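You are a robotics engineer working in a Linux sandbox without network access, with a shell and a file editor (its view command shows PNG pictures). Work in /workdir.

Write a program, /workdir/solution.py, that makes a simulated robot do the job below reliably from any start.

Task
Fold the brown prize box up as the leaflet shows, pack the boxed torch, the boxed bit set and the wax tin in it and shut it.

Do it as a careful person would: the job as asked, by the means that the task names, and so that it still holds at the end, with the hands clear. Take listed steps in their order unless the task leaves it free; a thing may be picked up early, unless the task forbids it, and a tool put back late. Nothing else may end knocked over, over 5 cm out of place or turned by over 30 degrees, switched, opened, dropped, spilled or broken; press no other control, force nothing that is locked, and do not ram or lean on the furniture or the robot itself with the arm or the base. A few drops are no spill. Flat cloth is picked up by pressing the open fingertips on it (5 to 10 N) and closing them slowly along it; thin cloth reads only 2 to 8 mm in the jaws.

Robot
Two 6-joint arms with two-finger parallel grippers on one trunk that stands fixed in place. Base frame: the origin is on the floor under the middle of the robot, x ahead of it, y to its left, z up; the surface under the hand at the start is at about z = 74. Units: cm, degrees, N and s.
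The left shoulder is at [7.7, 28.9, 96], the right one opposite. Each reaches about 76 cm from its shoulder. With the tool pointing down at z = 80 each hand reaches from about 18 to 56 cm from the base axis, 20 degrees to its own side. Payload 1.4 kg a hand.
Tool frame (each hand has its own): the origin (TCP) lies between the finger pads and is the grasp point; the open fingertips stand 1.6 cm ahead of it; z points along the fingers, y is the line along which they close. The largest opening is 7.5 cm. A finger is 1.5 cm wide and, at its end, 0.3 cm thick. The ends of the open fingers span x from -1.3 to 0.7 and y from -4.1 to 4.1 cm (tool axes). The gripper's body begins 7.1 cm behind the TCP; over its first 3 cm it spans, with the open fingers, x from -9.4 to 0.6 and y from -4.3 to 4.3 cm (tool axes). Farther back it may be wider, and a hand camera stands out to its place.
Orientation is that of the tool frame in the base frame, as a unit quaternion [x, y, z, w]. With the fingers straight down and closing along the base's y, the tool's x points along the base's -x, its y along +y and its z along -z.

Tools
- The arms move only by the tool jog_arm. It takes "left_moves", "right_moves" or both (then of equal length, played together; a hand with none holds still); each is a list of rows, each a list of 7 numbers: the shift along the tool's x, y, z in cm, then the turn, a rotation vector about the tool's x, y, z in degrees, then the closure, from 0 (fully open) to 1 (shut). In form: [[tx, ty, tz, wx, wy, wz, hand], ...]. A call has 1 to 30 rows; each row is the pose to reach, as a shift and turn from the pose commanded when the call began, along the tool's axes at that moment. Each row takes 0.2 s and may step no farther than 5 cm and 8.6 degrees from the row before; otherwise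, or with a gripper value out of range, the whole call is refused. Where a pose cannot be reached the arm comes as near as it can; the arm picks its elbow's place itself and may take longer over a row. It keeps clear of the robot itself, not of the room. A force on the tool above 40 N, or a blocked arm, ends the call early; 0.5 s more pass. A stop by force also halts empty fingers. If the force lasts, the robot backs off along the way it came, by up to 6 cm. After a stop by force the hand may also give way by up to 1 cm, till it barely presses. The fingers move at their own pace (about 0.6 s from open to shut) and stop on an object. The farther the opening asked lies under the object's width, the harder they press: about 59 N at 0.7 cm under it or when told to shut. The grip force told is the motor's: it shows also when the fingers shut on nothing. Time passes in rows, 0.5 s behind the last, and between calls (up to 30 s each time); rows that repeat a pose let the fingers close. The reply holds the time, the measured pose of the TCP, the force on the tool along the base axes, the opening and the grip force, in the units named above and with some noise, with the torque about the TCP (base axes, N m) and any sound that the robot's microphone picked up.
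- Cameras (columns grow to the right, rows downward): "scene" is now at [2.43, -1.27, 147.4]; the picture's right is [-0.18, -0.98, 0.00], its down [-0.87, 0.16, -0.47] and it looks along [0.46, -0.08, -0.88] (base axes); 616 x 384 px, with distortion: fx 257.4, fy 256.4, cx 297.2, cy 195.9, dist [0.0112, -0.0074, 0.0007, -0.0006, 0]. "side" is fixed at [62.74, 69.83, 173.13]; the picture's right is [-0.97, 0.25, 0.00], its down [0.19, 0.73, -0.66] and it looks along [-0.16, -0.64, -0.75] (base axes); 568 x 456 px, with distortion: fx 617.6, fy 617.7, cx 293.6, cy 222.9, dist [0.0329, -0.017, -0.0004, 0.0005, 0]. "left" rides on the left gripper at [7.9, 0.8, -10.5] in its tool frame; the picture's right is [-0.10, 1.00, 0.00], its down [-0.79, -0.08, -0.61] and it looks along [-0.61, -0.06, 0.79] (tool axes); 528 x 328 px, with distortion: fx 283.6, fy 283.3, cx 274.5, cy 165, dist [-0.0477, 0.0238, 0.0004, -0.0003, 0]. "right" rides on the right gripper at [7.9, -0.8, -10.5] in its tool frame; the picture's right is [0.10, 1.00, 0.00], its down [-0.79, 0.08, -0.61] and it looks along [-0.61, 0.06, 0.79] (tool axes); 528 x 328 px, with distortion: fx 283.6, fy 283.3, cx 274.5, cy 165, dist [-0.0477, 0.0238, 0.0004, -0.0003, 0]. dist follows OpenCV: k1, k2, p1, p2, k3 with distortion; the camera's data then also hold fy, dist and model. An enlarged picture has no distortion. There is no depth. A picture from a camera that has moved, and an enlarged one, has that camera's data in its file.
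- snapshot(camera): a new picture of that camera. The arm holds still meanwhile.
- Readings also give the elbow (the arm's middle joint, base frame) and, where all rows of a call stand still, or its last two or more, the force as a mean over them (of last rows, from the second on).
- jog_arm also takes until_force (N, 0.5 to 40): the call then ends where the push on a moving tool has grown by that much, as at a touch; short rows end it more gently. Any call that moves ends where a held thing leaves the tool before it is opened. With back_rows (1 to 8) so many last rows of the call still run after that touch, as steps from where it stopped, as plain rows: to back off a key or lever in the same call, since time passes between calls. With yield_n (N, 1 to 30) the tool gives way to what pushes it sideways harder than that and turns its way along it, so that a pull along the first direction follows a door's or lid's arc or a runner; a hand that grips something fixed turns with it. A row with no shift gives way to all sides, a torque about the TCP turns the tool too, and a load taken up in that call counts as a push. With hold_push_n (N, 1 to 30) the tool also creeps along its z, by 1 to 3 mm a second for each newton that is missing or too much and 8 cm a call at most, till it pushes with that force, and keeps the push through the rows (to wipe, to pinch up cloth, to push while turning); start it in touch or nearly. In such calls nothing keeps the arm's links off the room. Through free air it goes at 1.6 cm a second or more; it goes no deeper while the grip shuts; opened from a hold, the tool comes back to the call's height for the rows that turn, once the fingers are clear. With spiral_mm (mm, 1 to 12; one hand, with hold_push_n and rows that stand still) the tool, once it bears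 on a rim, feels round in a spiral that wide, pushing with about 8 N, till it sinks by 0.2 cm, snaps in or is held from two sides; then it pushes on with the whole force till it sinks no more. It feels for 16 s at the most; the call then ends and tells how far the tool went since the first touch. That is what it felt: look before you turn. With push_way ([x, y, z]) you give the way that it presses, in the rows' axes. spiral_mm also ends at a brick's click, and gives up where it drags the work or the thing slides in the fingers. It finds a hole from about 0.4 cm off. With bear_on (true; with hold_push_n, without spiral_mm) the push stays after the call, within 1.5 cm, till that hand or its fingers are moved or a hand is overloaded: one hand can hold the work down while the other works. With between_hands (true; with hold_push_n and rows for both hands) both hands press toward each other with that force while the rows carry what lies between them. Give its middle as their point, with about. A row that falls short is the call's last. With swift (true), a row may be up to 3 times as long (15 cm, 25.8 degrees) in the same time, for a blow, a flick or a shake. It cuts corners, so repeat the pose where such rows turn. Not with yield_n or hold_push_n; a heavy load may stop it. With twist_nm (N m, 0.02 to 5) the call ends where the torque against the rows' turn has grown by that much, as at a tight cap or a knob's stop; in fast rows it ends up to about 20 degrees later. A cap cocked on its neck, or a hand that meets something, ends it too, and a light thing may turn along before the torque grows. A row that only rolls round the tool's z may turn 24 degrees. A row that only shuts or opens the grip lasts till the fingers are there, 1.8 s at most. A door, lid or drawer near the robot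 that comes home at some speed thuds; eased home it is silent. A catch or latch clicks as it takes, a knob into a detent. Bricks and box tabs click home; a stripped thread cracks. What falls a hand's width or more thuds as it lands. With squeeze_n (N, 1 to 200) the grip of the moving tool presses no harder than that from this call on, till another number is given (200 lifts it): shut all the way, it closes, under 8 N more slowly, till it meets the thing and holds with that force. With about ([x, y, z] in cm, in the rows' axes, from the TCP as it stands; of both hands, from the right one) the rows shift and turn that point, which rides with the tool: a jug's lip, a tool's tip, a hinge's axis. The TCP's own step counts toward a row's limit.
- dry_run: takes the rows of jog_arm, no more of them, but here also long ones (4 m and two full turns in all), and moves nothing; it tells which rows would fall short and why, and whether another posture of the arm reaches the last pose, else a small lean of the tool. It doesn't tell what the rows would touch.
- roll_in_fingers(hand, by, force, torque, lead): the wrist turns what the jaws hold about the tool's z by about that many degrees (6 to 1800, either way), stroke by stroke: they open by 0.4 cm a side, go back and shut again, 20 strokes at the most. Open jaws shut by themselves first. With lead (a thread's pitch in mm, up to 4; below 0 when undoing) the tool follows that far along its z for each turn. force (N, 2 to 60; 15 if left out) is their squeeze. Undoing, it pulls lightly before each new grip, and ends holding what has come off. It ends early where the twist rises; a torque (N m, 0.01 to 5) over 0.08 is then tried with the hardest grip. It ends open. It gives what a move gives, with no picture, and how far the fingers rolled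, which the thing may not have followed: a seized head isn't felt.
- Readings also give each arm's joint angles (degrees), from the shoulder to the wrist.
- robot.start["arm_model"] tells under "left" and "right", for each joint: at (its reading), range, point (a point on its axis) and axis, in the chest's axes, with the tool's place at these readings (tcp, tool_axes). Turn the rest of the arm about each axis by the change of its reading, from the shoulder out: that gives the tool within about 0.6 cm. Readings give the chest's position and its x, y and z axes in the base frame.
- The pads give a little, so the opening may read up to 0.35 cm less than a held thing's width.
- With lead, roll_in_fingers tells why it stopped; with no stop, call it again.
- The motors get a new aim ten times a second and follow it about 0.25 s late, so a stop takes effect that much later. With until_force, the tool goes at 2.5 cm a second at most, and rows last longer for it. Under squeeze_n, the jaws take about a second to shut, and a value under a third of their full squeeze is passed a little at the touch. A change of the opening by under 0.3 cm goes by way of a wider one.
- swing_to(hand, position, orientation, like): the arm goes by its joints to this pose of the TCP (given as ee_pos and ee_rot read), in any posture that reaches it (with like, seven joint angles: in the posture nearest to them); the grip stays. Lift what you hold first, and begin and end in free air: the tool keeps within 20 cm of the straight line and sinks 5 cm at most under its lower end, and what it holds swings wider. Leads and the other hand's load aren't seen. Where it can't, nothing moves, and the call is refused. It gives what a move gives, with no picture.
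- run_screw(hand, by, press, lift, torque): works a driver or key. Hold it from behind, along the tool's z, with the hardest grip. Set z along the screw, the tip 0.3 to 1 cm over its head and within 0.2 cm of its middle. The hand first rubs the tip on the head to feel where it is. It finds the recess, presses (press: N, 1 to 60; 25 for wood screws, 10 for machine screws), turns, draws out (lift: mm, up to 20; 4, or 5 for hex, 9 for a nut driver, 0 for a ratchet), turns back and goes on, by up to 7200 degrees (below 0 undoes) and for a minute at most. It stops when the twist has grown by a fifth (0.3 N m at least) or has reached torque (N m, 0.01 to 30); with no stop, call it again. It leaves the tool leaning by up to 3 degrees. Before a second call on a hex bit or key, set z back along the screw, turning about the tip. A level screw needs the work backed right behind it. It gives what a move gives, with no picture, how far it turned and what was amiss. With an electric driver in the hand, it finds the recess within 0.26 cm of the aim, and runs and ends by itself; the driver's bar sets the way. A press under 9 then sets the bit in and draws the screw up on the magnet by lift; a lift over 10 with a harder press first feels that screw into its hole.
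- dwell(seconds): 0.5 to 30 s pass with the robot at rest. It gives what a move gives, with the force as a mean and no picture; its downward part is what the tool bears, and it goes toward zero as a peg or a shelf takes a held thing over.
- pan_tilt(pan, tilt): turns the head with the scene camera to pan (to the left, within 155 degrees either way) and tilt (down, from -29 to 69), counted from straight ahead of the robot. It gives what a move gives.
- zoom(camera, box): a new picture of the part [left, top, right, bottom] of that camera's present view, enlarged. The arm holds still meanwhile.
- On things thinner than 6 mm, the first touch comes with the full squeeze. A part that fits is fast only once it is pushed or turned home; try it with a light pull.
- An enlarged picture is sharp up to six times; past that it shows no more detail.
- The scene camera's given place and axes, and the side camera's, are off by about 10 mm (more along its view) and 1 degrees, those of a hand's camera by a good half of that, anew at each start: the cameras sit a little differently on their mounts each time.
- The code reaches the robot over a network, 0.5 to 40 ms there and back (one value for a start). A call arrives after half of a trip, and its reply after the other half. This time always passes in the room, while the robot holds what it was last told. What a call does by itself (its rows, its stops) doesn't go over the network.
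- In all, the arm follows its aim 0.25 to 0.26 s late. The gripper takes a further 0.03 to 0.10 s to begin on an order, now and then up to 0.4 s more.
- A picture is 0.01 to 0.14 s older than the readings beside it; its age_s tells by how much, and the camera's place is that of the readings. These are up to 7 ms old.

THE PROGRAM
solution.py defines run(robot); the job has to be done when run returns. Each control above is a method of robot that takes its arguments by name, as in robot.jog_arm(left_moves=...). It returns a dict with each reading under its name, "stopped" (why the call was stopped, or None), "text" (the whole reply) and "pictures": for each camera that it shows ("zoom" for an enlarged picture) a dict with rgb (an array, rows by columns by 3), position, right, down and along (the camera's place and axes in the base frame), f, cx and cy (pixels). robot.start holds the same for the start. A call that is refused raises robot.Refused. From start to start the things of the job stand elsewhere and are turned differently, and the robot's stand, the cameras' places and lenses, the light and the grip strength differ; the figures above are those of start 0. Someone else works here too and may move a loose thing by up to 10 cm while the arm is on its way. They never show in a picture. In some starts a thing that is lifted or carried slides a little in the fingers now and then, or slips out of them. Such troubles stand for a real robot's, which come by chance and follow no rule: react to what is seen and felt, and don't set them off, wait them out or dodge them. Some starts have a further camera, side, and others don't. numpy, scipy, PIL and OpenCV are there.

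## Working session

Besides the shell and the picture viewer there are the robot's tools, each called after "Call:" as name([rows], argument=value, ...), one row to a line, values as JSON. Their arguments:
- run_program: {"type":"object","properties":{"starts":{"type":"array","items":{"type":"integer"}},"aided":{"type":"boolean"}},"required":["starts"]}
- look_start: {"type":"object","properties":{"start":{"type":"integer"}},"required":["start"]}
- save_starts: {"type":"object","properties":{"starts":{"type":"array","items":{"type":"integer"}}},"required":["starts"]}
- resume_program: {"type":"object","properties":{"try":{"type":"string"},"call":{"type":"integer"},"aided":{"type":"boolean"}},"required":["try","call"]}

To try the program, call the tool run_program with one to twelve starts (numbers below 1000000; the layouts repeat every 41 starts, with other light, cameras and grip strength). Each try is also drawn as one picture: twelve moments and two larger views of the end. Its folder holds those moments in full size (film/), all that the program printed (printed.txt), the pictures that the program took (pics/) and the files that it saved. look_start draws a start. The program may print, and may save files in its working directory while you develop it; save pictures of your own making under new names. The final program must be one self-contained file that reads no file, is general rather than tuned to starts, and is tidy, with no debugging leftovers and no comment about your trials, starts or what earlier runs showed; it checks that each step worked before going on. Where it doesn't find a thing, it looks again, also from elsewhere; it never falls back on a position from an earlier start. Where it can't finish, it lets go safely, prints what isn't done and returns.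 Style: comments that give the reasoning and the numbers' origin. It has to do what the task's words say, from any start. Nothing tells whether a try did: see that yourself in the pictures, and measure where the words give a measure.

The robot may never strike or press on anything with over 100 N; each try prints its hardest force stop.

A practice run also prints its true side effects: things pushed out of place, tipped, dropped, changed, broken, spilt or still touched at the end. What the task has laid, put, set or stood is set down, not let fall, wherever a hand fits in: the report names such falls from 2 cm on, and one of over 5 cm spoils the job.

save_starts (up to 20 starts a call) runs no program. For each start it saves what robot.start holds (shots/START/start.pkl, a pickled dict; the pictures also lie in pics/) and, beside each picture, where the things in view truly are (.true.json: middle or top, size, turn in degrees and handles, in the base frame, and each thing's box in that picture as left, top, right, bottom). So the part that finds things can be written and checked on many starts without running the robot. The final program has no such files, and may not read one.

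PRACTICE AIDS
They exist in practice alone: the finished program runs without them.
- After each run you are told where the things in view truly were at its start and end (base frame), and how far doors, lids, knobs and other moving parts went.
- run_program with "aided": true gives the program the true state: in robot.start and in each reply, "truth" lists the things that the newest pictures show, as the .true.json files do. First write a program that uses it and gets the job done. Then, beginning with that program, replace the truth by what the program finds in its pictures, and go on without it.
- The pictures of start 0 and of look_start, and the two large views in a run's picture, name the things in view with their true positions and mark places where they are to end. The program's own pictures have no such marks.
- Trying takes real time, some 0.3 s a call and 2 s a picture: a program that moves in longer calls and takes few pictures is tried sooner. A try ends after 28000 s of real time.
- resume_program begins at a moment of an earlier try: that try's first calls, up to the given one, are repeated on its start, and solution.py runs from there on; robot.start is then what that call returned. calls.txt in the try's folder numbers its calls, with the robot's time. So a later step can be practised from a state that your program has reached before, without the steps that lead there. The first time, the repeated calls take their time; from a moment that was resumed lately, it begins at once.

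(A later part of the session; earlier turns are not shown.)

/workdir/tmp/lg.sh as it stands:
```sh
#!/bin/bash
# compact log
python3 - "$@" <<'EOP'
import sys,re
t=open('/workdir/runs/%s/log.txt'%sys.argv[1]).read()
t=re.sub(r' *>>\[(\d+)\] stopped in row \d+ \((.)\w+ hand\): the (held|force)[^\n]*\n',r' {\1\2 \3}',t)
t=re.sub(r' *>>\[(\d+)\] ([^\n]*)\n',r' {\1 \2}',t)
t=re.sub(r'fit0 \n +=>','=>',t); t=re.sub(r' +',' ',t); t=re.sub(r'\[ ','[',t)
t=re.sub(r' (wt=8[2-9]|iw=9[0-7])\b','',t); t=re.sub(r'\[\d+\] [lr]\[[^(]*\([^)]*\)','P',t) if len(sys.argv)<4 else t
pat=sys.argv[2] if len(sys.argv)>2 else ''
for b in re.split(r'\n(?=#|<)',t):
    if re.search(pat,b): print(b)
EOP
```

Call:
run_program(starts=[20,21,22,23,24,25,26,27,28,29], aided=true)

```text
start 20: the program ran to its end; ended at 1139 s after 569 calls; force stops 1, the hardest at 40 N; side effects: none; picture: runs/087_start20/film.png
truly, at the start (base frame, cm): brown prize box middle [50.6, -5.1, 74.1], turned 163.0 degrees; boxed torch middle [66.7, 24.0, 75.3], turned -174.0 degrees; brown prize box inside top [50.5, -5.2, 74.3], turned 163.0 degrees; boxed bit set middle [52.2, 21.7, 75.0], turned -165.0 degrees; wax tin middle [43.6, 23.2, 75.0], turned 25.0 degrees; brown prize box right back ear middle [37.5, -11.2, 74.1], turned to 0.0 degrees (shut 90.0, open 0.0); brown prize box right side middle [40.3, -1.9, 74.1], turned to 0.0 degrees (shut 90.0, open 0.0); brown prize box right lid wing middle [35.7, -20.6, 74.1], turned to 0.0 degrees (shut 90.0, open 0.0); brown prize box back wall middle [47.8, -14.4, 74.1], turned to -0.0 degrees (shut 90.0, open 0.0); brown prize box right front ear middle [43.2, 7.5, 74.1], turned to -0.0 degrees (shut 90.0, open 0.0); brown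 prize box lid middle [45.1, -23.2, 74.1], turned to 0.0 degrees (shut 90.0, open 0.0); steel ball middle [47.3, 37.0, 75.9], turned -90.0 degrees; steel ball middle [47.3, 41.0, 75.9], turned -90.0 degrees; teal cell middle [51.5, 38.8, 75.7], turned -90.0 degrees; thumb nut middle [40.2, 44.5, 74.6], turned -90.0 degrees; brown prize box inner wall middle [54.8, 8.8, 74.1], turned to 0.0 degrees (shut 90.0, open 0.0)
truly, at the end (base frame, cm): brown prize box middle [39.6, -6.2, 74.1], turned -168.0 degrees; boxed torch middle [41.3, -10.9, 75.6], turned -168.0 degrees; brown prize box inside top [39.6, -6.4, 74.3], turned -168.0 degrees; boxed bit set middle [35.5, -5.4, 75.3], turned 27.0 degrees; wax tin middle [42.3, -3.3, 75.3], turned -53.0 degrees; thumb nut middle [40.2, 44.5, 74.6], turned -90.0 degrees; steel ball middle [47.3, 37.0, 75.9], turned -90.0 degrees; thumb nut middle [40.2, 50.5, 74.6], turned -90.0 degrees; steel ball middle [47.3, 41.0, 75.9], turned -90.0 degrees; brown prize box right back ear middle [34.9, -14.7, 76.2], turned to 89.8 degrees (shut 90.0, open 0.0); steel ball middle [47.3, 45.0, 75.9], turned -90.0 degrees; steel ball middle [47.3, 49.0, 75.9], turned -90.0 degrees; teal cell middle [51.5, 38.8, 75.7], turned -90.0 degrees; brown prize box back wall middle [41.2, -13.7, 76.2], turned to 90.2 degrees (shut 90.0, open 0.0); brown prize box right lid wing middle [31.5, -8.2, 76.4], turned to 87.3 degrees (shut 90.0, open 0.0); brown prize box right side middle [31.1, -8.0, 76.2], turned to 89.4 degrees (shut 90.0, open 0.0)
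truly, parts that move: brown prize box right back ear turns from 90 (shut) to 0 (open) degrees: 0 at the start, -7.2 to 147.5 on the way, 89.8 at the end; brown prize box right side turns from 90 (shut) to 0 (open) degrees: 0 at the start, 0 to 139.5 on the way, 89.4 at the end; brown prize box right lid wing turns from 90 (shut) to 0 (open) degrees: 0 at the start, 0 to 124.9 on the way, 87.3 at the end; brown prize box back wall turns from 90 (shut) to 0 (open) degrees: -0 at the start, -1.4 to 90.7 on the way, 90.2 at the end; brown prize box right front ear turns from 90 (shut) to 0 (open) degrees: -0 at the start, -6.9 to 143.7 on the way, 89.5 at the end; brown prize box lid turns from 90 (shut) to 0 (open) degrees: 0 at the start, -1.2 to 92.5 on the way, 92.5 at the end; brown prize box inner wall turns from 90 (shut) to 0 (open) degrees: 0 at the start, -1 to 129.6 on the way, 95.1 at the end; brown prize box lid flap turns from 90 (shut) to 0 (open) degrees: 0 at the start, 0 to 141.5 on the way, 87.8 at the end
 mo liNS mo beNS beNS!N mo beNS mo beNS liFS beFS beNFE beFFE beFFE crIW roFW mo beNBE beFBE beFBE liNW beNW liFW beFW liLF beLF liL raBW paBT paBBS paWT shL DONE
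end call 569 t 1138.8 cpu 105

start 21: the program ran to its end; ended at 114 s after 87 calls; force stops 0; side effects: none; picture: runs/087_start21/film.png
truly, at the start (base frame, cm): brown prize box middle [26.7, -31.7, 74.1], turned 155.0 degrees; boxed torch middle [63.3, -27.1, 75.3], turned 128.0 degrees; brown prize box inside top [26.6, -31.9, 74.3], turned 155.0 degrees; boxed bit set middle [44.1, -11.5, 75.0], turned 61.0 degrees; wax tin middle [52.7, -8.2, 75.0], turned -16.0 degrees; brown prize box left back ear middle [32.3, -45.0, 74.1], turned to 0.0 degrees (shut 90.0, open 0.0); brown prize box left side middle [36.4, -36.2, 74.1], turned to 0.0 degrees (shut 90.0, open 0.0); box leaflet middle [49.3, -50.0, 87.3], turned -133.0 degrees; brown prize box back wall middle [22.6, -40.6, 74.1], turned to -0.0 degrees (shut 90.0, open 0.0); brown prize box left lid wing middle [27.5, -53.3, 74.1], turned to 0.0 degrees (shut 90.0, open 0.0); brown prize box lid middle [18.7, -48.9, 74.1], turned to 0.0 degrees (shut 90.0, open 0.0); brown prize box left front ear middle [40.5, -27.2, 74.1], turned to -0.0 degrees (shut 90.0, open 0.0); brown prize box front wall middle [30.7, -22.9, 74.1], turned to -0.0 degrees (shut 90.0, open 0.0); brown prize box right back ear middle [12.9, -36.0, 74.1], turned to 0.0 degrees (shut 90.0, open 0.0); brown prize box inner wall middle [32.7, -18.6, 74.1], turned to 0.0 degrees (shut 90.0, open 0.0); brown prize box wall top middle [31.7, -20.7, 74.1], turned to 0.0 degrees (shut 90.0, open 0.0)
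truly, at the end (base frame, cm): brown prize box middle [26.7, -31.7, 74.1], turned 155.0 degrees; boxed torch middle [63.3, -27.1, 75.3], turned 128.0 degrees; brown prize box inside top [26.6, -31.9, 74.3], turned 155.0 degrees; boxed bit set middle [44.1, -11.5, 75.0], turned 61.0 degrees; wax tin middle [52.7, -8.2, 75.0], turned -16.0 degrees; brown prize box front wall middle [30.7, -22.9, 74.1], turned to -0.0 degrees (shut 90.0, open 0.0); brown prize box wall top middle [31.7, -20.7, 74.1], turned to 0.0 degrees (shut 90.0, open 0.0); brown prize box left side middle [36.4, -36.2, 74.1], turned to 0.0 degrees (shut 90.0, open 0.0); brown prize box left front ear middle [40.5, -27.2, 74.1], turned to -0.0 degrees (shut 90.0, open 0.0); brown prize box inner wall middle [32.7, -18.6, 74.1], turned to 0.0 degrees (shut 90.0, open 0.0); brown prize box back wall middle [22.6, -40.6, 74.1], turned to -0.0 degrees (shut 90.0, open 0.0); brown prize box right side middle [16.9, -27.2, 74.1], turned to 0.0 degrees (shut 90.0, open 0.0); brown prize box right front ear middle [21.1, -18.3, 74.1], turned to -0.0 degrees (shut 90.0, open 0.0); brown prize box left back ear middle [32.3, -45.0, 74.1], turned to 0.0 degrees (shut 90.0, open 0.0); brown prize box right back ear middle [12.9, -36.0, 74.1], turned to 0.0 degrees (shut 90.0, open 0.0); brown prize box lid middle [18.7, -48.9, 74.1], turned to 0.0 degrees (shut 90.0, open 0.0)
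truly, parts that move: brown prize box left back ear turns from 90 (shut) to 0 (open) degrees: 0 at the start, 0 to 0 on the way, 0 at the end; brown prize box left side turns from 90 (shut) to 0 (open) degrees: 0 at the start, 0 to 0 on the way, 0 at the end; brown prize box back wall turns from 90 (shut) to 0 (open) degrees: -0 at the start, -0 to -0 on the way, -0 at the end; brown prize box left lid wing turns from 90 (shut) to 0 (open) degrees: 0 at the start, 0 to 0 on the way, 0 at the end; brown prize box lid turns from 90 (shut) to 0 (open) degrees: 0 at the start, 0 to 0 on the way, 0 at the end; brown prize box left front ear turns from 90 (shut) to 0 (open) degrees: -0 at the start, -0 to -0 on the way, -0 at the end; brown prize box front wall turns from 90 (shut) to 0 (open) degrees: -0 at the start, -0 to -0 on the way, -0 at the end; brown prize box right back ear turns from 90 (shut) to 0 (open) degrees: 0 at the start, 0 to 0 on the way, 0 at the end
 GAVE UP the hands could not be taken away
end call 87 t 114.2 cpu 7

start 22: the program ran to its end; ended at 1176 s after 610 calls; force stops 5, the hardest at 40 N; side effects: none; picture: runs/087_start22/film.png
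truly, at the start (base frame, cm): brown prize box middle [50.3, -11.0, 74.1], turned 168.0 degrees; boxed torch middle [42.8, 21.4, 75.3], turned -1.0 degrees; brown prize box inside top [50.3, -11.2, 74.3], turned 168.0 degrees; boxed bit set middle [55.5, 16.7, 75.0], turned 81.0 degrees; wax tin middle [41.5, 10.9, 75.0], turned -85.0 degrees; thumb nut middle [35.2, 45.5, 74.6], turned -90.0 degrees; brown prize box right side middle [39.8, -8.7, 74.1], turned to 0.0 degrees (shut 90.0, open 0.0); brown prize box right back ear middle [37.8, -18.2, 74.1], turned to 0.0 degrees (shut 90.0, open 0.0); steel ball middle [42.3, 44.0, 75.9], turned -90.0 degrees; thumb nut middle [35.2, 39.5, 74.6], turned -90.0 degrees; steel ball middle [42.3, 40.0, 75.9], turned -90.0 degrees; brown prize box right front ear middle [41.9, 0.9, 74.1], turned to -0.0 degrees (shut 90.0, open 0.0); teal cell middle [46.5, 42.2, 75.7], turned -90.0 degrees; steel ball middle [42.3, 36.0, 75.9], turned -90.0 degrees; brown prize box right lid wing middle [36.7, -27.7, 74.1], turned to 0.0 degrees (shut 90.0, open 0.0); brown prize box back wall middle [48.2, -20.5, 74.1], turned to -0.0 degrees (shut 90.0, open 0.0)
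truly, at the end (base frame, cm): brown prize box middle [36.8, -7.4, 74.1], turned -166.0 degrees; boxed torch middle [34.9, -5.2, 75.6], turned -152.0 degrees; brown prize box inside top [36.9, -7.6, 74.3], turned -166.0 degrees; boxed bit set middle [57.3, 16.5, 75.0], turned 78.0 degrees; wax tin middle [41.5, 10.9, 75.0], turned -85.0 degrees; brown prize box lid flap middle [41.4, -25.4, 89.3], turned to 81.4 degrees (shut 90.0, open 0.0); brown prize box right lid wing middle [31.9, -23.3, 83.7], turned to 69.2 degrees (shut 90.0, open 0.0); brown prize box lid middle [40.6, -22.1, 82.6], turned to 6.6 degrees (shut 90.0, open 0.0); thumb nut middle [35.2, 39.5, 74.6], turned -90.0 degrees; thumb nut middle [35.2, 45.5, 74.6], turned -90.0 degrees; steel ball middle [42.3, 36.0, 75.9], turned -90.0 degrees; steel ball middle [42.3, 32.0, 75.9], turned -90.0 degrees; steel ball middle [42.3, 40.0, 75.9], turned -90.0 degrees; steel ball middle [42.3, 44.0, 75.9], turned -90.0 degrees; teal cell middle [46.5, 33.8, 75.7], turned -90.0 degrees; teal cell middle [46.5, 42.2, 75.7], turned -90.0 degrees
truly, parts that move: brown prize box right side turns from 90 (shut) to 0 (open) degrees: 0 at the start, 0 to 137.4 on the way, 88.8 at the end; brown prize box right back ear turns from 90 (shut) to 0 (open) degrees: 0 at the start, -4.3 to 147.9 on the way, 85.4 at the end; brown prize box right front ear turns from 90 (shut) to 0 (open) degrees: -0 at the start, -4.1 to 142 on the way, 89.5 at the end; brown prize box right lid wing turns from 90 (shut) to 0 (open) degrees: 0 at the start, 0 to 121.5 on the way, 69.2 at the end; brown prize box back wall turns from 90 (shut) to 0 (open) degrees: -0 at the start, -0.6 to 90.7 on the way, 44.4 at the end; brown prize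 box lid flap turns from 90 (shut) to 0 (open) degrees: -0 at the start, -0 to 141.2 on the way, 81.4 at the end; brown prize box lid turns from 90 (shut) to 0 (open) degrees: 0 at the start, -0.5 to 18.6 on the way, 6.6 at the end; brown prize box front wall turns from 90 (shut) to 0 (open) degrees: -0 at the start, -0.2 to 91.9 on the way, 89.3 at the end
 mo liNS beNS mo beNS liFS beFS beNFE beFFE beFFE crIW roFW!T mo roFW mo beNBE beFBE beFBE liNW beNW!T beNW liFW beFW liLF beLF liL raBW paBT paBBS!M paBBS!T paBBS!M paBBS!T paBBS!M paBBS!T GAVE UP could not pack the boxed bit set: the fingers missed the boxed bit set
end call 610 t 1174.8 cpu 109

start 23: the program ran to its end; ended at 1065 s after 527 calls; force stops 0; side effects: none; picture: runs/087_start23/film.png
truly, at the start (base frame, cm): brown prize box middle [38.4, -7.3, 74.1], turned -178.0 degrees; boxed torch middle [30.9, 18.9, 75.3], turned -143.0 degrees; brown prize box inside top [38.4, -7.4, 74.3], turned -178.0 degrees; boxed bit set middle [49.1, 23.3, 75.0], turned 108.0 degrees; wax tin middle [41.3, 20.8, 75.0], turned -116.0 degrees; brown prize box right side middle [27.7, -7.6, 74.1], turned to 0.0 degrees (shut 90.0, open 0.0); steel ball middle [37.3, 32.0, 75.9], turned -90.0 degrees; brown prize box right front ear middle [27.4, 2.3, 74.1], turned to -0.0 degrees (shut 90.0, open 0.0); steel ball middle [37.3, 36.0, 75.9], turned -90.0 degrees; brown prize box right back ear middle [28.0, -17.3, 74.1], turned to 0.0 degrees (shut 90.0, open 0.0); teal cell middle [41.5, 33.8, 75.7], turned -90.0 degrees; brown prize box front wall middle [38.1, 2.4, 74.1], turned to -0.0 degrees (shut 90.0, open 0.0); brown prize box wall top middle [38.1, 4.8, 74.1], turned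 to 0.0 degrees (shut 90.0, open 0.0); thumb nut middle [30.2, 39.5, 74.6], turned -90.0 degrees; steel ball middle [37.3, 40.0, 75.9], turned -90.0 degrees; brown prize box inner wall middle [38.0, 7.2, 74.1], turned to 0.0 degrees (shut 90.0, open 0.0)
truly, at the end (base frame, cm): brown prize box middle [32.6, -5.3, 74.1], turned -173.0 degrees; boxed torch middle [34.8, -9.0, 75.6], turned 21.0 degrees; brown prize box inside top [32.7, -5.4, 74.3], turned -173.0 degrees; boxed bit set middle [28.5, -3.5, 75.3], turned -174.0 degrees; wax tin middle [36.2, -2.0, 75.3], turned 62.0 degrees; thumb nut middle [30.2, 39.5, 74.6], turned -90.0 degrees; steel ball middle [37.3, 36.0, 75.9], turned -90.0 degrees; steel ball middle [37.3, 40.0, 75.9], turned -90.0 degrees; steel ball middle [37.3, 32.0, 75.9], turned -90.0 degrees; thumb nut middle [30.2, 45.5, 74.6], turned -90.0 degrees; steel ball middle [37.3, 44.0, 75.9], turned -90.0 degrees; teal cell middle [41.5, 33.8, 75.7], turned -90.0 degrees; teal cell middle [41.5, 42.2, 75.7], turned -90.0 degrees; control board middle [46.4, 38.0, 76.8], turned -90.0 degrees; parts rest middle [45.5, 38.0, 74.8], turned -90.0 degrees; brown prize box right back ear middle [27.2, -13.2, 76.2], turned to 92.3 degrees (shut 90.0, open 0.0)
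truly, parts that move: brown prize box right side turns from 90 (shut) to 0 (open) degrees: 0 at the start, 0 to 137.3 on the way, 88.8 at the end; brown prize box right front ear turns from 90 (shut) to 0 (open) degrees: -0 at the start, -3.9 to 144.1 on the way, 89.5 at the end; brown prize box right back ear turns from 90 (shut) to 0 (open) degrees: 0 at the start, -4.1 to 157.5 on the way, 92.3 at the end; brown prize box front wall turns from 90 (shut) to 0 (open) degrees: -0 at the start, -0.1 to 91.1 on the way, 89.3 at the end; brown prize box wall top turns from 90 (shut) to 0 (open) degrees: 0 at the start, -0.4 to 88 on the way, 85.3 at the end; brown prize box inner wall turns from 90 (shut) to 0 (open) degrees: 0 at the start, -0.8 to 124 on the way, 93.6 at the end; brown prize box right lid wing turns from 90 (shut) to 0 (open) degrees: 0 at the start, 0 to 132.7 on the way, 87.3 at the end; brown prize box lid flap turns from 90 (shut) to 0 (open) degrees: 0 at the start, 0 to 133.2 on the way, 88.3 at the end
 mo liNS beNS beNS liFS beFS beNFE beFFE beFFE crIW roFW mo beNBE beNBE beFBE beFBE liNW beNW liFW beFW liLF beLF liL raBW paBT paBBS paWT shL DONE
end call 527 t 1065.4 cpu 95

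start 24: the program ran to its end; ended at 1167 s after 603 calls; force stops 1, the hardest at 40 N; side effects: none; picture: runs/087_start24/film.png
truly, at the start (base frame, cm): brown prize box middle [41.2, -23.9, 74.1], turned 176.0 degrees; boxed torch middle [62.7, 13.4, 75.3], turned -24.0 degrees; brown prize box inside top [41.2, -24.1, 74.3], turned 176.0 degrees; boxed bit set middle [39.9, 13.1, 75.0], turned 117.0 degrees; wax tin middle [44.9, 4.4, 75.0], turned 63.0 degrees; brown prize box right front ear middle [31.2, -13.3, 74.1], turned to -0.0 degrees (shut 90.0, open 0.0); brown prize box right side middle [30.5, -23.2, 74.1], turned to 0.0 degrees (shut 90.0, open 0.0); brown prize box front wall middle [41.9, -14.2, 74.1], turned to -0.0 degrees (shut 90.0, open 0.0); brown prize box wall top middle [42.1, -11.8, 74.1], turned to 0.0 degrees (shut 90.0, open 0.0); brown prize box inner wall middle [42.2, -9.5, 74.1], turned to 0.0 degrees (shut 90.0, open 0.0); steel ball middle [42.3, 22.0, 75.9], turned -90.0 degrees; brown prize box right back ear middle [29.9, -32.8, 74.1], turned to 0.0 degrees (shut 90.0, open 0.0); steel ball middle [42.3, 26.0, 75.9], turned -90.0 degrees; brown prize box back wall middle [40.6, -33.6, 74.1], turned to -0.0 degrees (shut 90.0, open 0.0); thumb nut middle [35.2, 29.5, 74.6], turned -90.0 degrees; teal cell middle [46.5, 23.8, 75.7], turned -90.0 degrees
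truly, at the end (base frame, cm): brown prize box middle [33.8, -6.1, 74.1], turned -169.0 degrees; boxed torch middle [31.8, -3.7, 75.6], turned 26.0 degrees; brown prize box inside top [33.8, -6.3, 74.3], turned -169.0 degrees; boxed bit set middle [36.5, -8.6, 75.3], turned -154.0 degrees; wax tin middle [30.1, -11.3, 75.3], turned -111.0 degrees; thumb nut middle [35.2, 35.5, 74.6], turned -90.0 degrees; thumb nut middle [35.2, 29.5, 74.6], turned -90.0 degrees; steel ball middle [42.3, 34.0, 75.9], turned -90.0 degrees; steel ball middle [42.3, 30.0, 75.9], turned -90.0 degrees; steel ball middle [42.3, 26.0, 75.9], turned -90.0 degrees; brown prize box right back ear middle [29.0, -14.5, 76.2], turned to 89.4 degrees (shut 90.0, open 0.0); teal cell middle [46.5, 32.2, 75.7], turned -90.0 degrees; steel ball middle [42.3, 22.0, 75.9], turned -90.0 degrees; brown prize box back wall middle [35.3, -13.7, 76.2], turned to 87.9 degrees (shut 90.0, open 0.0); teal cell middle [46.5, 23.8, 75.7], turned -90.0 degrees; control board middle [51.4, 28.0, 76.8], turned -90.0 degrees
truly, parts that move: brown prize box right front ear turns from 90 (shut) to 0 (open) degrees: -0 at the start, -4.7 to 144.9 on the way, 89.5 at the end; brown prize box right side turns from 90 (shut) to 0 (open) degrees: 0 at the start, 0 to 137.9 on the way, 89.8 at the end; brown prize box front wall turns from 90 (shut) to 0 (open) degrees: -0 at the start, -0 to 93.1 on the way, 89.3 at the end; brown prize box wall top turns from 90 (shut) to 0 (open) degrees: 0 at the start, -0.3 to 87.3 on the way, 85.7 at the end; brown prize box inner wall turns from 90 (shut) to 0 (open) degrees: 0 at the start, -0.7 to 123.5 on the way, 93.3 at the end; brown prize box right back ear turns from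 90 (shut) to 0 (open) degrees: 0 at the start, -4.9 to 149.6 on the way, 89.4 at the end; brown prize box back wall turns from 90 (shut) to 0 (open) degrees: -0 at the start, -1 to 90.7 on the way, 87.9 at the end; brown prize box right lid wing turns from 90 (shut) to 0 (open) degrees: 0 at the start, 0 to 126 on the way, 87.1 at the end
 mo liNS beNS mo beNS liFS beFS beNFE beFFE beFFE crIW mo roFW!T roFW!T roFW mo beNBE beFBE beFBE liNW beNW liFW mo beFW liLF beLF liL raBW paBT paBBS paWT shL DONE
end call 603 t 1166.9 cpu 108

start 25: the program ran to its end; ended at 1146 s after 585 calls; force stops 0; side effects: none; picture: runs/087_start25/film.png
truly, at the start (base frame, cm): brown prize box middle [41.7, -22.6, 74.1], turned -150.0 degrees; boxed torch middle [41.6, 9.5, 75.3], turned -106.0 degrees; brown prize box inside top [41.8, -22.8, 74.3], turned -150.0 degrees; boxed bit set middle [49.6, 3.4, 75.0], turned -110.0 degrees; wax tin middle [30.8, 21.6, 75.0], turned -73.0 degrees; brown prize box right side middle [32.5, -28.1, 74.1], turned to 0.0 degrees (shut 90.0, open 0.0); brown prize box right front ear middle [27.5, -19.5, 74.1], turned to -0.0 degrees (shut 90.0, open 0.0); steel ball middle [37.3, 32.0, 75.9], turned -90.0 degrees; brown prize box front wall middle [36.8, -14.3, 74.1], turned to -0.0 degrees (shut 90.0, open 0.0); brown prize box wall top middle [35.6, -12.2, 74.1], turned to 0.0 degrees (shut 90.0, open 0.0); brown prize box inner wall middle [34.4, -10.2, 74.1], turned to 0.0 degrees (shut 90.0, open 0.0); brown prize box right back ear middle [37.4, -36.4, 74.1], turned to 0.0 degrees (shut 90.0, open 0.0); teal cell middle [41.5, 33.8, 75.7], turned -90.0 degrees; steel ball middle [37.3, 36.0, 75.9],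 turned -90.0 degrees; brown prize box back wall middle [46.7, -31.0, 74.1], turned to -0.0 degrees (shut 90.0, open 0.0); brown prize box left front ear middle [45.9, -8.7, 74.1], turned to -0.0 degrees (shut 90.0, open 0.0)
truly, at the end (base frame, cm): brown prize box middle [36.1, -7.5, 74.1], turned -168.0 degrees; boxed torch middle [34.1, -5.5, 75.6], turned -154.0 degrees; brown prize box inside top [36.1, -7.7, 74.3], turned -168.0 degrees; boxed bit set middle [39.2, -9.9, 75.3], turned -153.0 degrees; wax tin middle [32.6, -13.0, 75.3], turned -118.0 degrees; thumb nut middle [30.2, 39.5, 74.6], turned -90.0 degrees; steel ball middle [37.3, 36.0, 75.9], turned -90.0 degrees; steel ball middle [37.3, 40.0, 75.9], turned -90.0 degrees; steel ball middle [37.3, 32.0, 75.9], turned -90.0 degrees; thumb nut middle [30.2, 45.5, 74.6], turned -90.0 degrees; steel ball middle [37.3, 44.0, 75.9], turned -90.0 degrees; teal cell middle [41.5, 33.8, 75.7], turned -90.0 degrees; teal cell middle [41.5, 42.2, 75.7], turned -90.0 degrees; control board middle [46.4, 38.0, 76.8], turned -90.0 degrees; brown prize box right back ear middle [31.4, -16.0, 76.2], turned to 90.0 degrees (shut 90.0, open 0.0); parts rest middle [45.5, 38.0, 74.8], turned -90.0 degrees
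truly, parts that move: brown prize box right side turns from 90 (shut) to 0 (open) degrees: 0 at the start, 0 to 135.8 on the way, 89.5 at the end; brown prize box right front ear turns from 90 (shut) to 0 (open) degrees: -0 at the start, -1.8 to 144.9 on the way, 89.5 at the end; brown prize box front wall turns from 90 (shut) to 0 (open) degrees: -0 at the start, -0.1 to 91.5 on the way, 89.3 at the end; brown prize box wall top turns from 90 (shut) to 0 (open) degrees: 0 at the start, -0.2 to 91.3 on the way, 88.6 at the end; brown prize box inner wall turns from 90 (shut) to 0 (open) degrees: 0 at the start, -0.5 to 125.4 on the way, 90.4 at the end; brown prize box right back ear turns from 90 (shut) to 0 (open) degrees: 0 at the start, -1.9 to 146 on the way, 90 at the end; brown prize box back wall turns from 90 (shut) to 0 (open) degrees: -0 at the start, -0.7 to 90.7 on the way, 90.6 at the end; brown prize box left front ear turns from 90 (shut) to 0 (open) degrees: -0 at the start, -17.1 to 146.8 on the way, 89.5 at the end
 mo liNS mo beNS mo beNS!T liFS mo beFS beNFE beFFE beFFE crIW raFW roFW mo beNBE beFBE beFBE liNW beNW liFW beFW liLF beLF liL raBW mo paBT paBBS paWT shL DONE
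end call 585 t 1146.2 cpu 102

start 26: the program ran to its end; ended at 1193 s after 588 calls; force stops 1, the hardest at 40 N; side effects: none; picture: runs/087_start26/film.png
truly, at the start (base frame, cm): brown prize box middle [34.5, -9.1, 74.1], turned 172.0 degrees; boxed torch middle [46.2, 27.4, 75.3], turned 19.0 degrees; brown prize box inside top [34.5, -9.2, 74.3], turned 172.0 degrees; boxed bit set middle [24.1, 23.3, 75.0], turned 112.0 degrees; wax tin middle [35.0, 27.1, 75.0], turned 174.0 degrees; brown prize box right side middle [23.9, -7.6, 74.1], turned to 0.0 degrees (shut 90.0, open 0.0); steel ball middle [32.3, 37.0, 75.9], turned -90.0 degrees; brown prize box right front ear middle [25.3, 2.2, 74.1], turned to -0.0 degrees (shut 90.0, open 0.0); brown prize box front wall middle [35.8, 0.6, 74.1], turned to -0.0 degrees (shut 90.0, open 0.0); steel ball middle [32.3, 41.0, 75.9], turned -90.0 degrees; brown prize box wall top middle [36.2, 2.9, 74.1], turned to 0.0 degrees (shut 90.0, open 0.0); teal cell middle [36.5, 38.8, 75.7], turned -90.0 degrees; brown prize box right back ear middle [22.6, -17.2, 74.1], turned to 0.0 degrees (shut 90.0, open 0.0); brown prize box inner wall middle [36.5, 5.3, 74.1], turned to 0.0 degrees (shut 90.0, open 0.0); brown prize box back wall middle [33.2, -18.7, 74.1], turned to -0.0 degrees (shut 90.0, open 0.0); steel ball middle [32.3, 45.0, 75.9], turned -90.0 degrees
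truly, at the end (base frame, cm): brown prize box middle [32.7, -6.4, 74.1], turned -166.0 degrees; boxed torch middle [32.8, -10.3, 75.6], turned -2.0 degrees; brown prize box inside top [32.7, -6.6, 74.3], turned -166.0 degrees; boxed bit set middle [36.5, -4.2, 75.3], turned 104.0 degrees; wax tin middle [30.0, -4.5, 75.3], turned 85.0 degrees; steel ball middle [32.3, 37.0, 75.9], turned -90.0 degrees; steel ball middle [32.3, 41.0, 75.9], turned -90.0 degrees; steel ball middle [32.3, 45.0, 75.9], turned -90.0 degrees; teal cell middle [36.5, 38.8, 75.7], turned -90.0 degrees; thumb nut middle [25.2, 44.5, 74.6], turned -90.0 degrees; steel ball middle [32.3, 49.0, 75.9], turned -90.0 degrees; teal cell middle [36.5, 47.2, 75.7], turned -90.0 degrees; thumb nut middle [25.2, 50.5, 74.6], turned -90.0 degrees; control board middle [41.4, 43.0, 76.8], turned -90.0 degrees; parts rest middle [40.5, 43.0, 74.8], turned -90.0 degrees; brown prize box right back ear middle [28.3, -15.0, 76.2], turned to 89.9 degrees (shut 90.0, open 0.0)
truly, parts that move: brown prize box right side turns from 90 (shut) to 0 (open) degrees: 0 at the start, 0 to 136.1 on the way, 89.7 at the end; brown prize box right front ear turns from 90 (shut) to 0 (open) degrees: -0 at the start, -2.2 to 143.7 on the way, 89.5 at the end; brown prize box front wall turns from 90 (shut) to 0 (open) degrees: -0 at the start, -0.1 to 92.4 on the way, 89.3 at the end; brown prize box wall top turns from 90 (shut) to 0 (open) degrees: 0 at the start, -0.4 to 89.4 on the way, 86.9 at the end; brown prize box right back ear turns from 90 (shut) to 0 (open) degrees: 0 at the start, -2.3 to 155.3 on the way, 89.9 at the end; brown prize box inner wall turns from 90 (shut) to 0 (open) degrees: 0 at the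 start, -0.4 to 122.7 on the way, 92.1 at the end; brown prize box back wall turns from 90 (shut) to 0 (open) degrees: -0 at the start, -0.3 to 90.7 on the way, 90.2 at the end; brown prize box lid flap turns from 90 (shut) to 0 (open) degrees: 0 at the start, 0 to 142 on the way, 87.8 at the end
 liNS beNS!N beNS!N beNS mo beNS liFS beFS beNFE!N mo beNFE beFFE beFFE crIW roFW mo beNBE beNBE beFBE beFBE liNW beNW liFW liFW beFW mo liLF beLF liL raBW paBT paBBS paWT shL DONE
end call 588 t 1192.8 cpu 186

start 27: the program ran to its end; ended at 1089 s after 558 calls; force stops 0; side effects: none; picture: runs/087_start27/film.png
truly, at the start (base frame, cm): brown prize box middle [45.0, -13.3, 74.1], turned -178.0 degrees; boxed torch middle [54.0, 9.4, 75.3], turned -118.0 degrees; brown prize box inside top [45.0, -13.5, 74.3], turned -178.0 degrees; boxed bit set middle [38.8, 13.6, 75.0], turned -24.0 degrees; wax tin middle [29.0, 21.4, 75.0], turned -9.0 degrees; steel ball middle [37.3, 32.0, 75.9], turned -90.0 degrees; brown prize box right side middle [34.3, -13.6, 74.1], turned to 0.0 degrees (shut 90.0, open 0.0); teal cell middle [41.5, 33.8, 75.7], turned -90.0 degrees; brown prize box right front ear middle [34.0, -3.8, 74.1], turned to -0.0 degrees (shut 90.0, open 0.0); steel ball middle [37.3, 36.0, 75.9], turned -90.0 degrees; brown prize box right back ear middle [34.6, -23.3, 74.1], turned to 0.0 degrees (shut 90.0, open 0.0); brown prize box inner wall middle [44.5, 1.2, 74.1], turned to 0.0 degrees (shut 90.0, open 0.0); steel ball middle [37.3, 40.0, 75.9], turned -90.0 degrees; brown prize box front wall middle [44.7, -3.6, 74.1], turned to -0.0 degrees (shut 90.0, open 0.0); control board middle [46.4, 38.0, 76.8], turned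 -90.0 degrees; thumb nut middle [30.2, 39.5, 74.6], turned -90.0 degrees
truly, at the end (base frame, cm): brown prize box middle [33.6, -5.5, 74.1], turned -168.0 degrees; boxed torch middle [36.0, -8.9, 75.6], turned 27.0 degrees; brown prize box inside top [33.6, -5.7, 74.3], turned -168.0 degrees; boxed bit set middle [29.1, -5.4, 75.3], turned -62.0 degrees; wax tin middle [34.9, -2.3, 75.3], turned -38.0 degrees; thumb nut middle [30.2, 39.5, 74.6], turned -90.0 degrees; steel ball middle [37.3, 36.0, 75.9], turned -90.0 degrees; steel ball middle [37.3, 32.0, 75.9], turned -90.0 degrees; steel ball middle [37.3, 40.0, 75.9], turned -90.0 degrees; thumb nut middle [30.2, 45.5, 74.6], turned -90.0 degrees; steel ball middle [37.3, 44.0, 75.9], turned -90.0 degrees; teal cell middle [41.5, 33.8, 75.7], turned -90.0 degrees; teal cell middle [41.5, 42.2, 75.7], turned -90.0 degrees; control board middle [46.4, 38.0, 76.8], turned -90.0 degrees; parts rest middle [45.5, 38.0, 74.8], turned -90.0 degrees; brown prize box right back ear middle [28.9, -14.0, 76.2], turned to 90.2 degrees (shut 90.0, open 0.0)
truly, parts that move: brown prize box right side turns from 90 (shut) to 0 (open) degrees: 0 at the start, 0 to 135.9 on the way, 89.2 at the end; brown prize box right front ear turns from 90 (shut) to 0 (open) degrees: -0 at the start, -2 to 144.6 on the way, 89.5 at the end; brown prize box right back ear turns from 90 (shut) to 0 (open) degrees: 0 at the start, -2.1 to 155.1 on the way, 90.2 at the end; brown prize box inner wall turns from 90 (shut) to 0 (open) degrees: 0 at the start, -1.1 to 125 on the way, 92.9 at the end; brown prize box front wall turns from 90 (shut) to 0 (open) degrees: -0 at the start, -0 to 92.1 on the way, 89.3 at the end; brown prize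 box right lid wing turns from 90 (shut) to 0 (open) degrees: 0 at the start, 0 to 133 on the way, 86.5 at the end; brown prize box wall top turns from 90 (shut) to 0 (open) degrees: 0 at the start, -0.2 to 88.5 on the way, 86.1 at the end; brown prize box left side turns from 90 (shut) to 0 (open) degrees: 0 at the start, 0 to 144.6 on the way, 88.9 at the end
 mo liNS beNS liFS beFS beNFE beFFE beFFE crIW roFW mo beNBE beNBE beFBE beFBE liNW beNW liFW beFW liLF beLF liL raBW paBT paBBS paWT shL DONE
end call 558 t 1088.6 cpu 92

start 28: the program ran to its end; ended at 1102 s after 563 calls; force stops 0; side effects: none; picture: runs/087_start28/film.png
truly, at the start (base frame, cm): brown prize box middle [51.7, -14.2, 74.1], turned 171.0 degrees; boxed torch middle [63.4, 11.4, 75.3], turned 105.0 degrees; brown prize box inside top [51.7, -14.3, 74.3], turned 171.0 degrees; boxed bit set middle [52.1, 18.7, 75.0], turned 115.0 degrees; wax tin middle [47.5, 9.6, 75.0], turned -151.0 degrees; brown prize box right side middle [41.2, -12.5, 74.1], turned to 0.0 degrees (shut 90.0, open 0.0); brown prize box right back ear middle [39.7, -22.1, 74.1], turned to 0.0 degrees (shut 90.0, open 0.0); thumb nut middle [45.2, 40.5, 74.6], turned -90.0 degrees; brown prize box right front ear middle [42.7, -2.7, 74.1], turned to -0.0 degrees (shut 90.0, open 0.0); brown prize box right lid wing middle [39.1, -31.6, 74.1], turned to 0.0 degrees (shut 90.0, open 0.0); thumb nut middle [45.2, 34.5, 74.6], turned -90.0 degrees; steel ball middle [52.3, 39.0, 75.9], turned -90.0 degrees; brown prize box back wall middle [50.2, -23.8, 74.1], turned to -0.0 degrees (shut 90.0, open 0.0); steel ball middle [52.3, 35.0, 75.9], turned -90.0 degrees; brown prize box front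 wall middle [53.3, -4.6, 74.1], turned to -0.0 degrees (shut 90.0, open 0.0); brown prize box wall top middle [53.6, -2.2, 74.1], turned to -0.0 degrees (shut 90.0, open 0.0)
truly, at the end (base frame, cm): brown prize box middle [44.0, -8.1, 74.1], turned -172.0 degrees; boxed torch middle [63.2, 11.2, 75.3], turned 104.0 degrees; brown prize box inside top [44.1, -8.3, 74.3], turned -172.0 degrees; boxed bit set middle [52.1, 18.7, 75.0], turned 115.0 degrees; wax tin middle [47.5, 9.6, 75.0], turned -151.0 degrees; brown prize box right lid wing middle [37.4, -24.4, 83.0], turned to 62.4 degrees (shut 90.0, open 0.0); brown prize box lid flap middle [46.9, -28.1, 88.0], turned to 81.0 degrees (shut 90.0, open 0.0); brown prize box lid middle [46.3, -23.9, 81.8], turned to 0.2 degrees (shut 90.0, open 0.0); thumb nut middle [45.2, 34.5, 74.6], turned -90.0 degrees; thumb nut middle [45.2, 40.5, 74.6], turned -90.0 degrees; brown prize box right back ear middle [38.8, -16.4, 76.2], turned to 86.7 degrees (shut 90.0, open 0.0); steel ball middle [52.3, 35.0, 75.9], turned -90.0 degrees; steel ball middle [52.3, 39.0, 75.9], turned -90.0 degrees; brown prize box left lid wing middle [54.7, -21.8, 83.1], turned to 76.7 degrees (shut 90.0, open 0.0); steel ball middle [52.3, 31.0, 75.9], turned -90.0 degrees; brown prize box back wall middle [45.3, -17.2, 75.6], turned to 42.7 degrees (shut 90.0, open 0.0)
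truly, parts that move: brown prize box right side turns from 90 (shut) to 0 (open) degrees: 0 at the start, 0 to 129.7 on the way, 90 at the end; brown prize box right back ear turns from 90 (shut) to 0 (open) degrees: 0 at the start, 0 to 149.8 on the way, 86.7 at the end; brown prize box right front ear turns from 90 (shut) to 0 (open) degrees: -0 at the start, -0 to 144.9 on the way, 89.5 at the end; brown prize box right lid wing turns from 90 (shut) to 0 (open) degrees: 0 at the start, 0 to 110.1 on the way, 62.4 at the end; brown prize box back wall turns from 90 (shut) to 0 (open) degrees: -0 at the start, -0.7 to 90.7 on the way, 42.7 at the end; brown prize box front wall turns from 90 (shut) to 0 (open) degrees: -0 at the start, -0.1 to 91.5 on the way, 89.3 at the end; brown prize box wall top turns from 90 (shut) to 0 (open) degrees: -0 at the start, -0.3 to 81.5 on the way, 81.2 at the end; brown prize box lid flap turns from 90 (shut) to 0 (open) degrees: 0 at the start, 0 to 141.1 on the way, 81 at the end
 liNS beNS!N mo beNS mo liFS mo beFS mo beNFE beFFE!N mo beFFE beFFE crIW roFW mo beNBE beFBE beFBE liNW beNW liFW beFW liLF beLF mo liL raBW mo paBT!T mo paBT!T paBT!T GAVE UP could not pack the boxed torch: a pose is out of reach
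end call 563 t 1101.4 cpu 112

start 29: the program ran to its end; ended at 1036 s after 525 calls; force stops 1, the hardest at 40 N; side effects: none; picture: runs/087_start29/film.png
truly, at the start (base frame, cm): brown prize box middle [49.6, -19.4, 74.1], turned 150.0 degrees; boxed torch middle [65.6, 5.3, 75.3], turned -149.0 degrees; brown prize box inside top [49.5, -19.6, 74.3], turned 150.0 degrees; boxed bit set middle [51.4, 5.2, 75.0], turned -19.0 degrees; wax tin middle [39.6, 7.7, 75.0], turned 117.0 degrees; steel ball middle [47.3, 22.0, 75.9], turned -90.0 degrees; brown prize box right front ear middle [45.3, -5.5, 74.1], turned to -0.0 degrees (shut 90.0, open 0.0); brown prize box right back ear middle [35.5, -22.3, 74.1], turned to 0.0 degrees (shut 90.0, open 0.0); steel ball middle [47.3, 26.0, 75.9], turned -90.0 degrees; thumb nut middle [40.2, 29.5, 74.6], turned -90.0 degrees; brown prize box right side middle [40.3, -14.0, 74.1], turned to 0.0 degrees (shut 90.0, open 0.0); teal cell middle [51.5, 23.8, 75.7], turned -90.0 degrees; brown prize box right lid wing middle [31.4, -31.1, 74.1], turned to 0.0 degrees (shut 90.0, open 0.0); steel ball middle [47.3, 30.0, 75.9], turned -90.0 degrees; brown prize box back wall middle [44.6, -27.8, 74.1], turned to -0.0 degrees (shut 90.0, open 0.0); thumb nut middle [40.2, 35.5, 74.6], turned -90.0 degrees
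truly, at the end (base frame, cm): brown prize box middle [41.2, -7.4, 74.1], turned -171.0 degrees; boxed torch middle [67.3, 3.8, 75.3], turned -148.0 degrees; brown prize box inside top [41.2, -7.6, 74.3], turned -171.0 degrees; boxed bit set middle [51.4, 5.2, 75.0], turned -19.0 degrees; wax tin middle [39.6, 7.7, 75.0], turned 117.0 degrees; brown prize box lid flap middle [44.0, -25.7, 89.3], turned to 81.5 degrees (shut 90.0, open 0.0); brown prize box right lid wing middle [34.6, -22.7, 83.7], turned to 66.9 degrees (shut 90.0, open 0.0); brown prize box lid middle [43.5, -22.3, 82.6], turned to 6.6 degrees (shut 90.0, open 0.0); thumb nut middle [40.2, 35.5, 74.6], turned -90.0 degrees; thumb nut middle [40.2, 29.5, 74.6], turned -90.0 degrees; steel ball middle [47.3, 34.0, 75.9], turned -90.0 degrees; steel ball middle [47.3, 30.0, 75.9], turned -90.0 degrees; brown prize box right back ear middle [36.1, -15.7, 76.2], turned to 86.6 degrees (shut 90.0, open 0.0); steel ball middle [47.3, 26.0, 75.9], turned -90.0 degrees; brown prize box left lid wing middle [51.7, -20.1, 83.7], turned to 77.6 degrees (shut 90.0, open 0.0); steel ball middle [47.3, 22.0, 75.9], turned -90.0 degrees
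truly, parts that move: brown prize box right front ear turns from 90 (shut) to 0 (open) degrees: -0 at the start, -2.2 to 144.3 on the way, 89.5 at the end; brown prize box right back ear turns from 90 (shut) to 0 (open) degrees: 0 at the start, -2.3 to 149.8 on the way, 86.6 at the end; brown prize box right side turns from 90 (shut) to 0 (open) degrees: 0 at the start, 0 to 136.1 on the way, 89.8 at the end; brown prize box right lid wing turns from 90 (shut) to 0 (open) degrees: 0 at the start, 0 to 117.7 on the way, 66.9 at the end; brown prize box back wall turns from 90 (shut) to 0 (open) degrees: -0 at the start, -0.8 to 90.7 on the way, 50.4 at the end; brown prize box lid flap turns from 90 (shut) to 0 (open) degrees: 0 at the start, 0 to 141.8 on the way, 81.5 at the end; brown prize box lid turns from 90 (shut) to 0 (open) degrees: -0 at the start, -1.1 to 18.6 on the way, 6.6 at the end; brown prize box left lid wing turns from 90 (shut) to 0 (open) degrees: 0 at the start, 0 to 135.5 on the way, 77.6 at the end
 mo liNS mo beNS mo beNS liFS beFS beNFE beFFE!N mo beFFE beFFE crIW roFW mo beNBE beFBE beFBE liNW mo beNW liFW beFW liLF beLF liL raBW paBT!T paBT!T paBT!T GAVE UP could not pack the boxed torch: a pose is out of reach
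end call 525 t 1034.8 cpu 100
```

```bash
cd /workdir; for s in 22 28 29; do echo "== $s"; grep -E "^room|^cal left" runs/087_start$s/log.txt | sed 's/cal left.*\[/cal [/' | cut -c1-130; bash tmp/lg.sh 087_start$s "pack" full | cut -c1-190 | head -9; done
```

```text
== 22
cal [-0.6 -0.2  1.3  0.3 -0.8  0.5  0.9  0.3 -0.3]
room [66.52 10.7  74.  ] -5.012026013012158 [ 27.8  -10.61  74.  ] -1.012026013012158 -47 26.477689368843862
#534 pack boxed torch <0.70 l[13 27]z[0 -2]> grip 3.45 [-0.2 -0.1] [542] l[-0.5 2.5 6.6]e[-0.2 0.1 -0.1]o3.3 (36.8,-7.4,14.4) nW=69 fbe=88
=> [547 1091s] (36.6,-7.3,13.0) T (36.6,-7.3,13.7) nW=69 fbe=88 [-1.2 2.6] [23. 19.1] [8.9 16.5]
#547 pack boxed bit set <0.85 l[23 19]z[-1 2]> TROUBLE Moved the boxed bit set has been moved
[552] l[23. 19.1 6.5]e[0.1 -0.2 -0. ]o6.3 (36.8,-7.4,14.4) nW=69 fbe=88
=> [557 1102s] (36.6,-7.3,12.9) T (36.6,-7.3,13.4) nW=69 fbe=88 [-1.2 2.6] [23. 19.1] [8.9 16.6]
#557 pack boxed bit set <0.85 l[23 19]z[-1 2]> grip 0.0 [0.9 -0. ] TROUBLE Trouble the fingers missed the boxed bit set
[563] l[24. 18.6 2. ]e[0.4 -0.4 1.3]o0.0 (36.8,-7.4,14.4) nW=69 fbe=88
=> [568 1119s] (36.6,-7.3,13.1) T (36.6,-7.3,13.4) nW=69 fbe=88 [-1.2 2.6] [24.3 18.2] [8.9 16.5]
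#568 pack boxed bit set <0.84 l[24 18]z[-2 1]> TROUBLE Moved the boxed bit set has been moved
== 28
cal [-0.  -0.3  1.   0.1  1.4 -1.9  1.4  0.5 -0.2]
room [70.09  8.63 74.  ] 7.450075696480445 [ 38.8  -12.86  74.  ] -0.5499243035195551 -47.92096476263525 27.09054710915849
#519 pack boxed torch <0.40 l[22 16]z[-2 5]> grip 3.51 [-0.1 -0. ] TROUBLE Trouble a pose is out of reach
[526] l[22.1 16.3 0.9]e[-0. 0. -0.3]o3.5 (43.7,-7.8,7.9) wt=81 iw=98 bw=43 l=0 lf=81 nW=62 fbe=88
=> [531 1052s] (44.8,-6.7,8.2) T (45.0,-6.7,7.7) wt=81 iw=98 bw=43 l=0 lf=81 nW=62 fbe=88 [22.1 16.2] [12.1 25. ] [6.2 16.5]
#539 pack boxed torch <0.39 l[22 16]z[-2 5]> grip 3.24 [-0.2 0.2] TROUBLE Trouble a pose is out of reach
[546] l[21.8 16.6 1. ]e[0. -0.1 -0.2]o3.2 (44.0,-8.1,8.1) wt=81 iw=98 bw=43 l=0 lf=81 nW=62 fbe=88
=> [551 1085s] (45.2,-7.0,8.2) T (45.4,-7.0,8.4) wt=81 iw=98 bw=43 l=0 lf=81 nW=62 fbe=88 [21.6 16.5] [11.7 25.3] [5.9 16.9]
#551 pack boxed torch <0.32 l[22 16]z[-2 5]> grip 3.43 [-0.2 0.1] TROUBLE Trouble a pose is out of reach
[558] l[21.7 16.5 1.2]e[0. -0.1 0. ]o3.4 (44.0,-8.1,8.1) wt=81 iw=98 bw=43 l=0 lf=81 nW=62 fbe=88
=> [563 1101s] (45.2,-7.0,8.4) T (45.4,-7.0,8.4) wt=81 iw=98 bw=43 l=0 lf=81 nW=62 fbe=88 [21.7 16.4] [11.9 25.3] [6. 16.9]
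== 29
cal [-0.2  0.3  0.7 -1.  -1.9 -2.2 -0.2 -0.6 -0.2]
room [70.12 -3.67 74.  ] -5.007948685658643 [ 32.4  -20.21  74.  ] -1.0079486856586426 -53.94428662499507 12.414151024207268
#488 pack boxed torch <0.10 l[26 9]z[-6 1]> grip 3.51 [0.1 0.1] TROUBLE Trouble a pose is out of reach
[495] l[26.3 8.6 1.8]e[0.1 -0.2 0.3]o3.5 (41.3,-7.6,9.3) bw=50 nW=67
=> [500 999s] (40.7,-8.4,7.5) T (40.9,-8.5,8.2) bw=50 nW=67 [26.4 8.4] [11.9 10.8] [0.7 15. ]
#500 pack boxed torch <0.10 l[27 8]z[-6 1]> grip 3.4 [-0.3 -0.1] TROUBLE Trouble a pose is out of reach
[507] l[26.8 7.9 1.8]e[0.5 -0.1 0.3]o3.4 (41.3,-7.6,9.3) bw=50 nW=67
=> [513 1017s] (40.8,-8.4,7.5) T (40.9,-8.5,8.2) bw=50 nW=67 [27. 7.8] [11.9 10.9] [0.7 15. ]
#513 pack boxed torch <0.01 l[27 8]z[-7 1]> grip 3.4 [-0.3 -0.1] TROUBLE Trouble a pose is out of reach
[520] l[27.1 7.3 2. ]e[0.2 -0.2 0.4]o3.4 (41.3,-7.6,9.3) bw=50 nW=67
=> [525 1035s] (40.8,-8.4,7.5) T (40.9,-8.5,8.2) bw=50 nW=67 [27.5 7.2] [11.9 10.8] [0.7 15. ]
```

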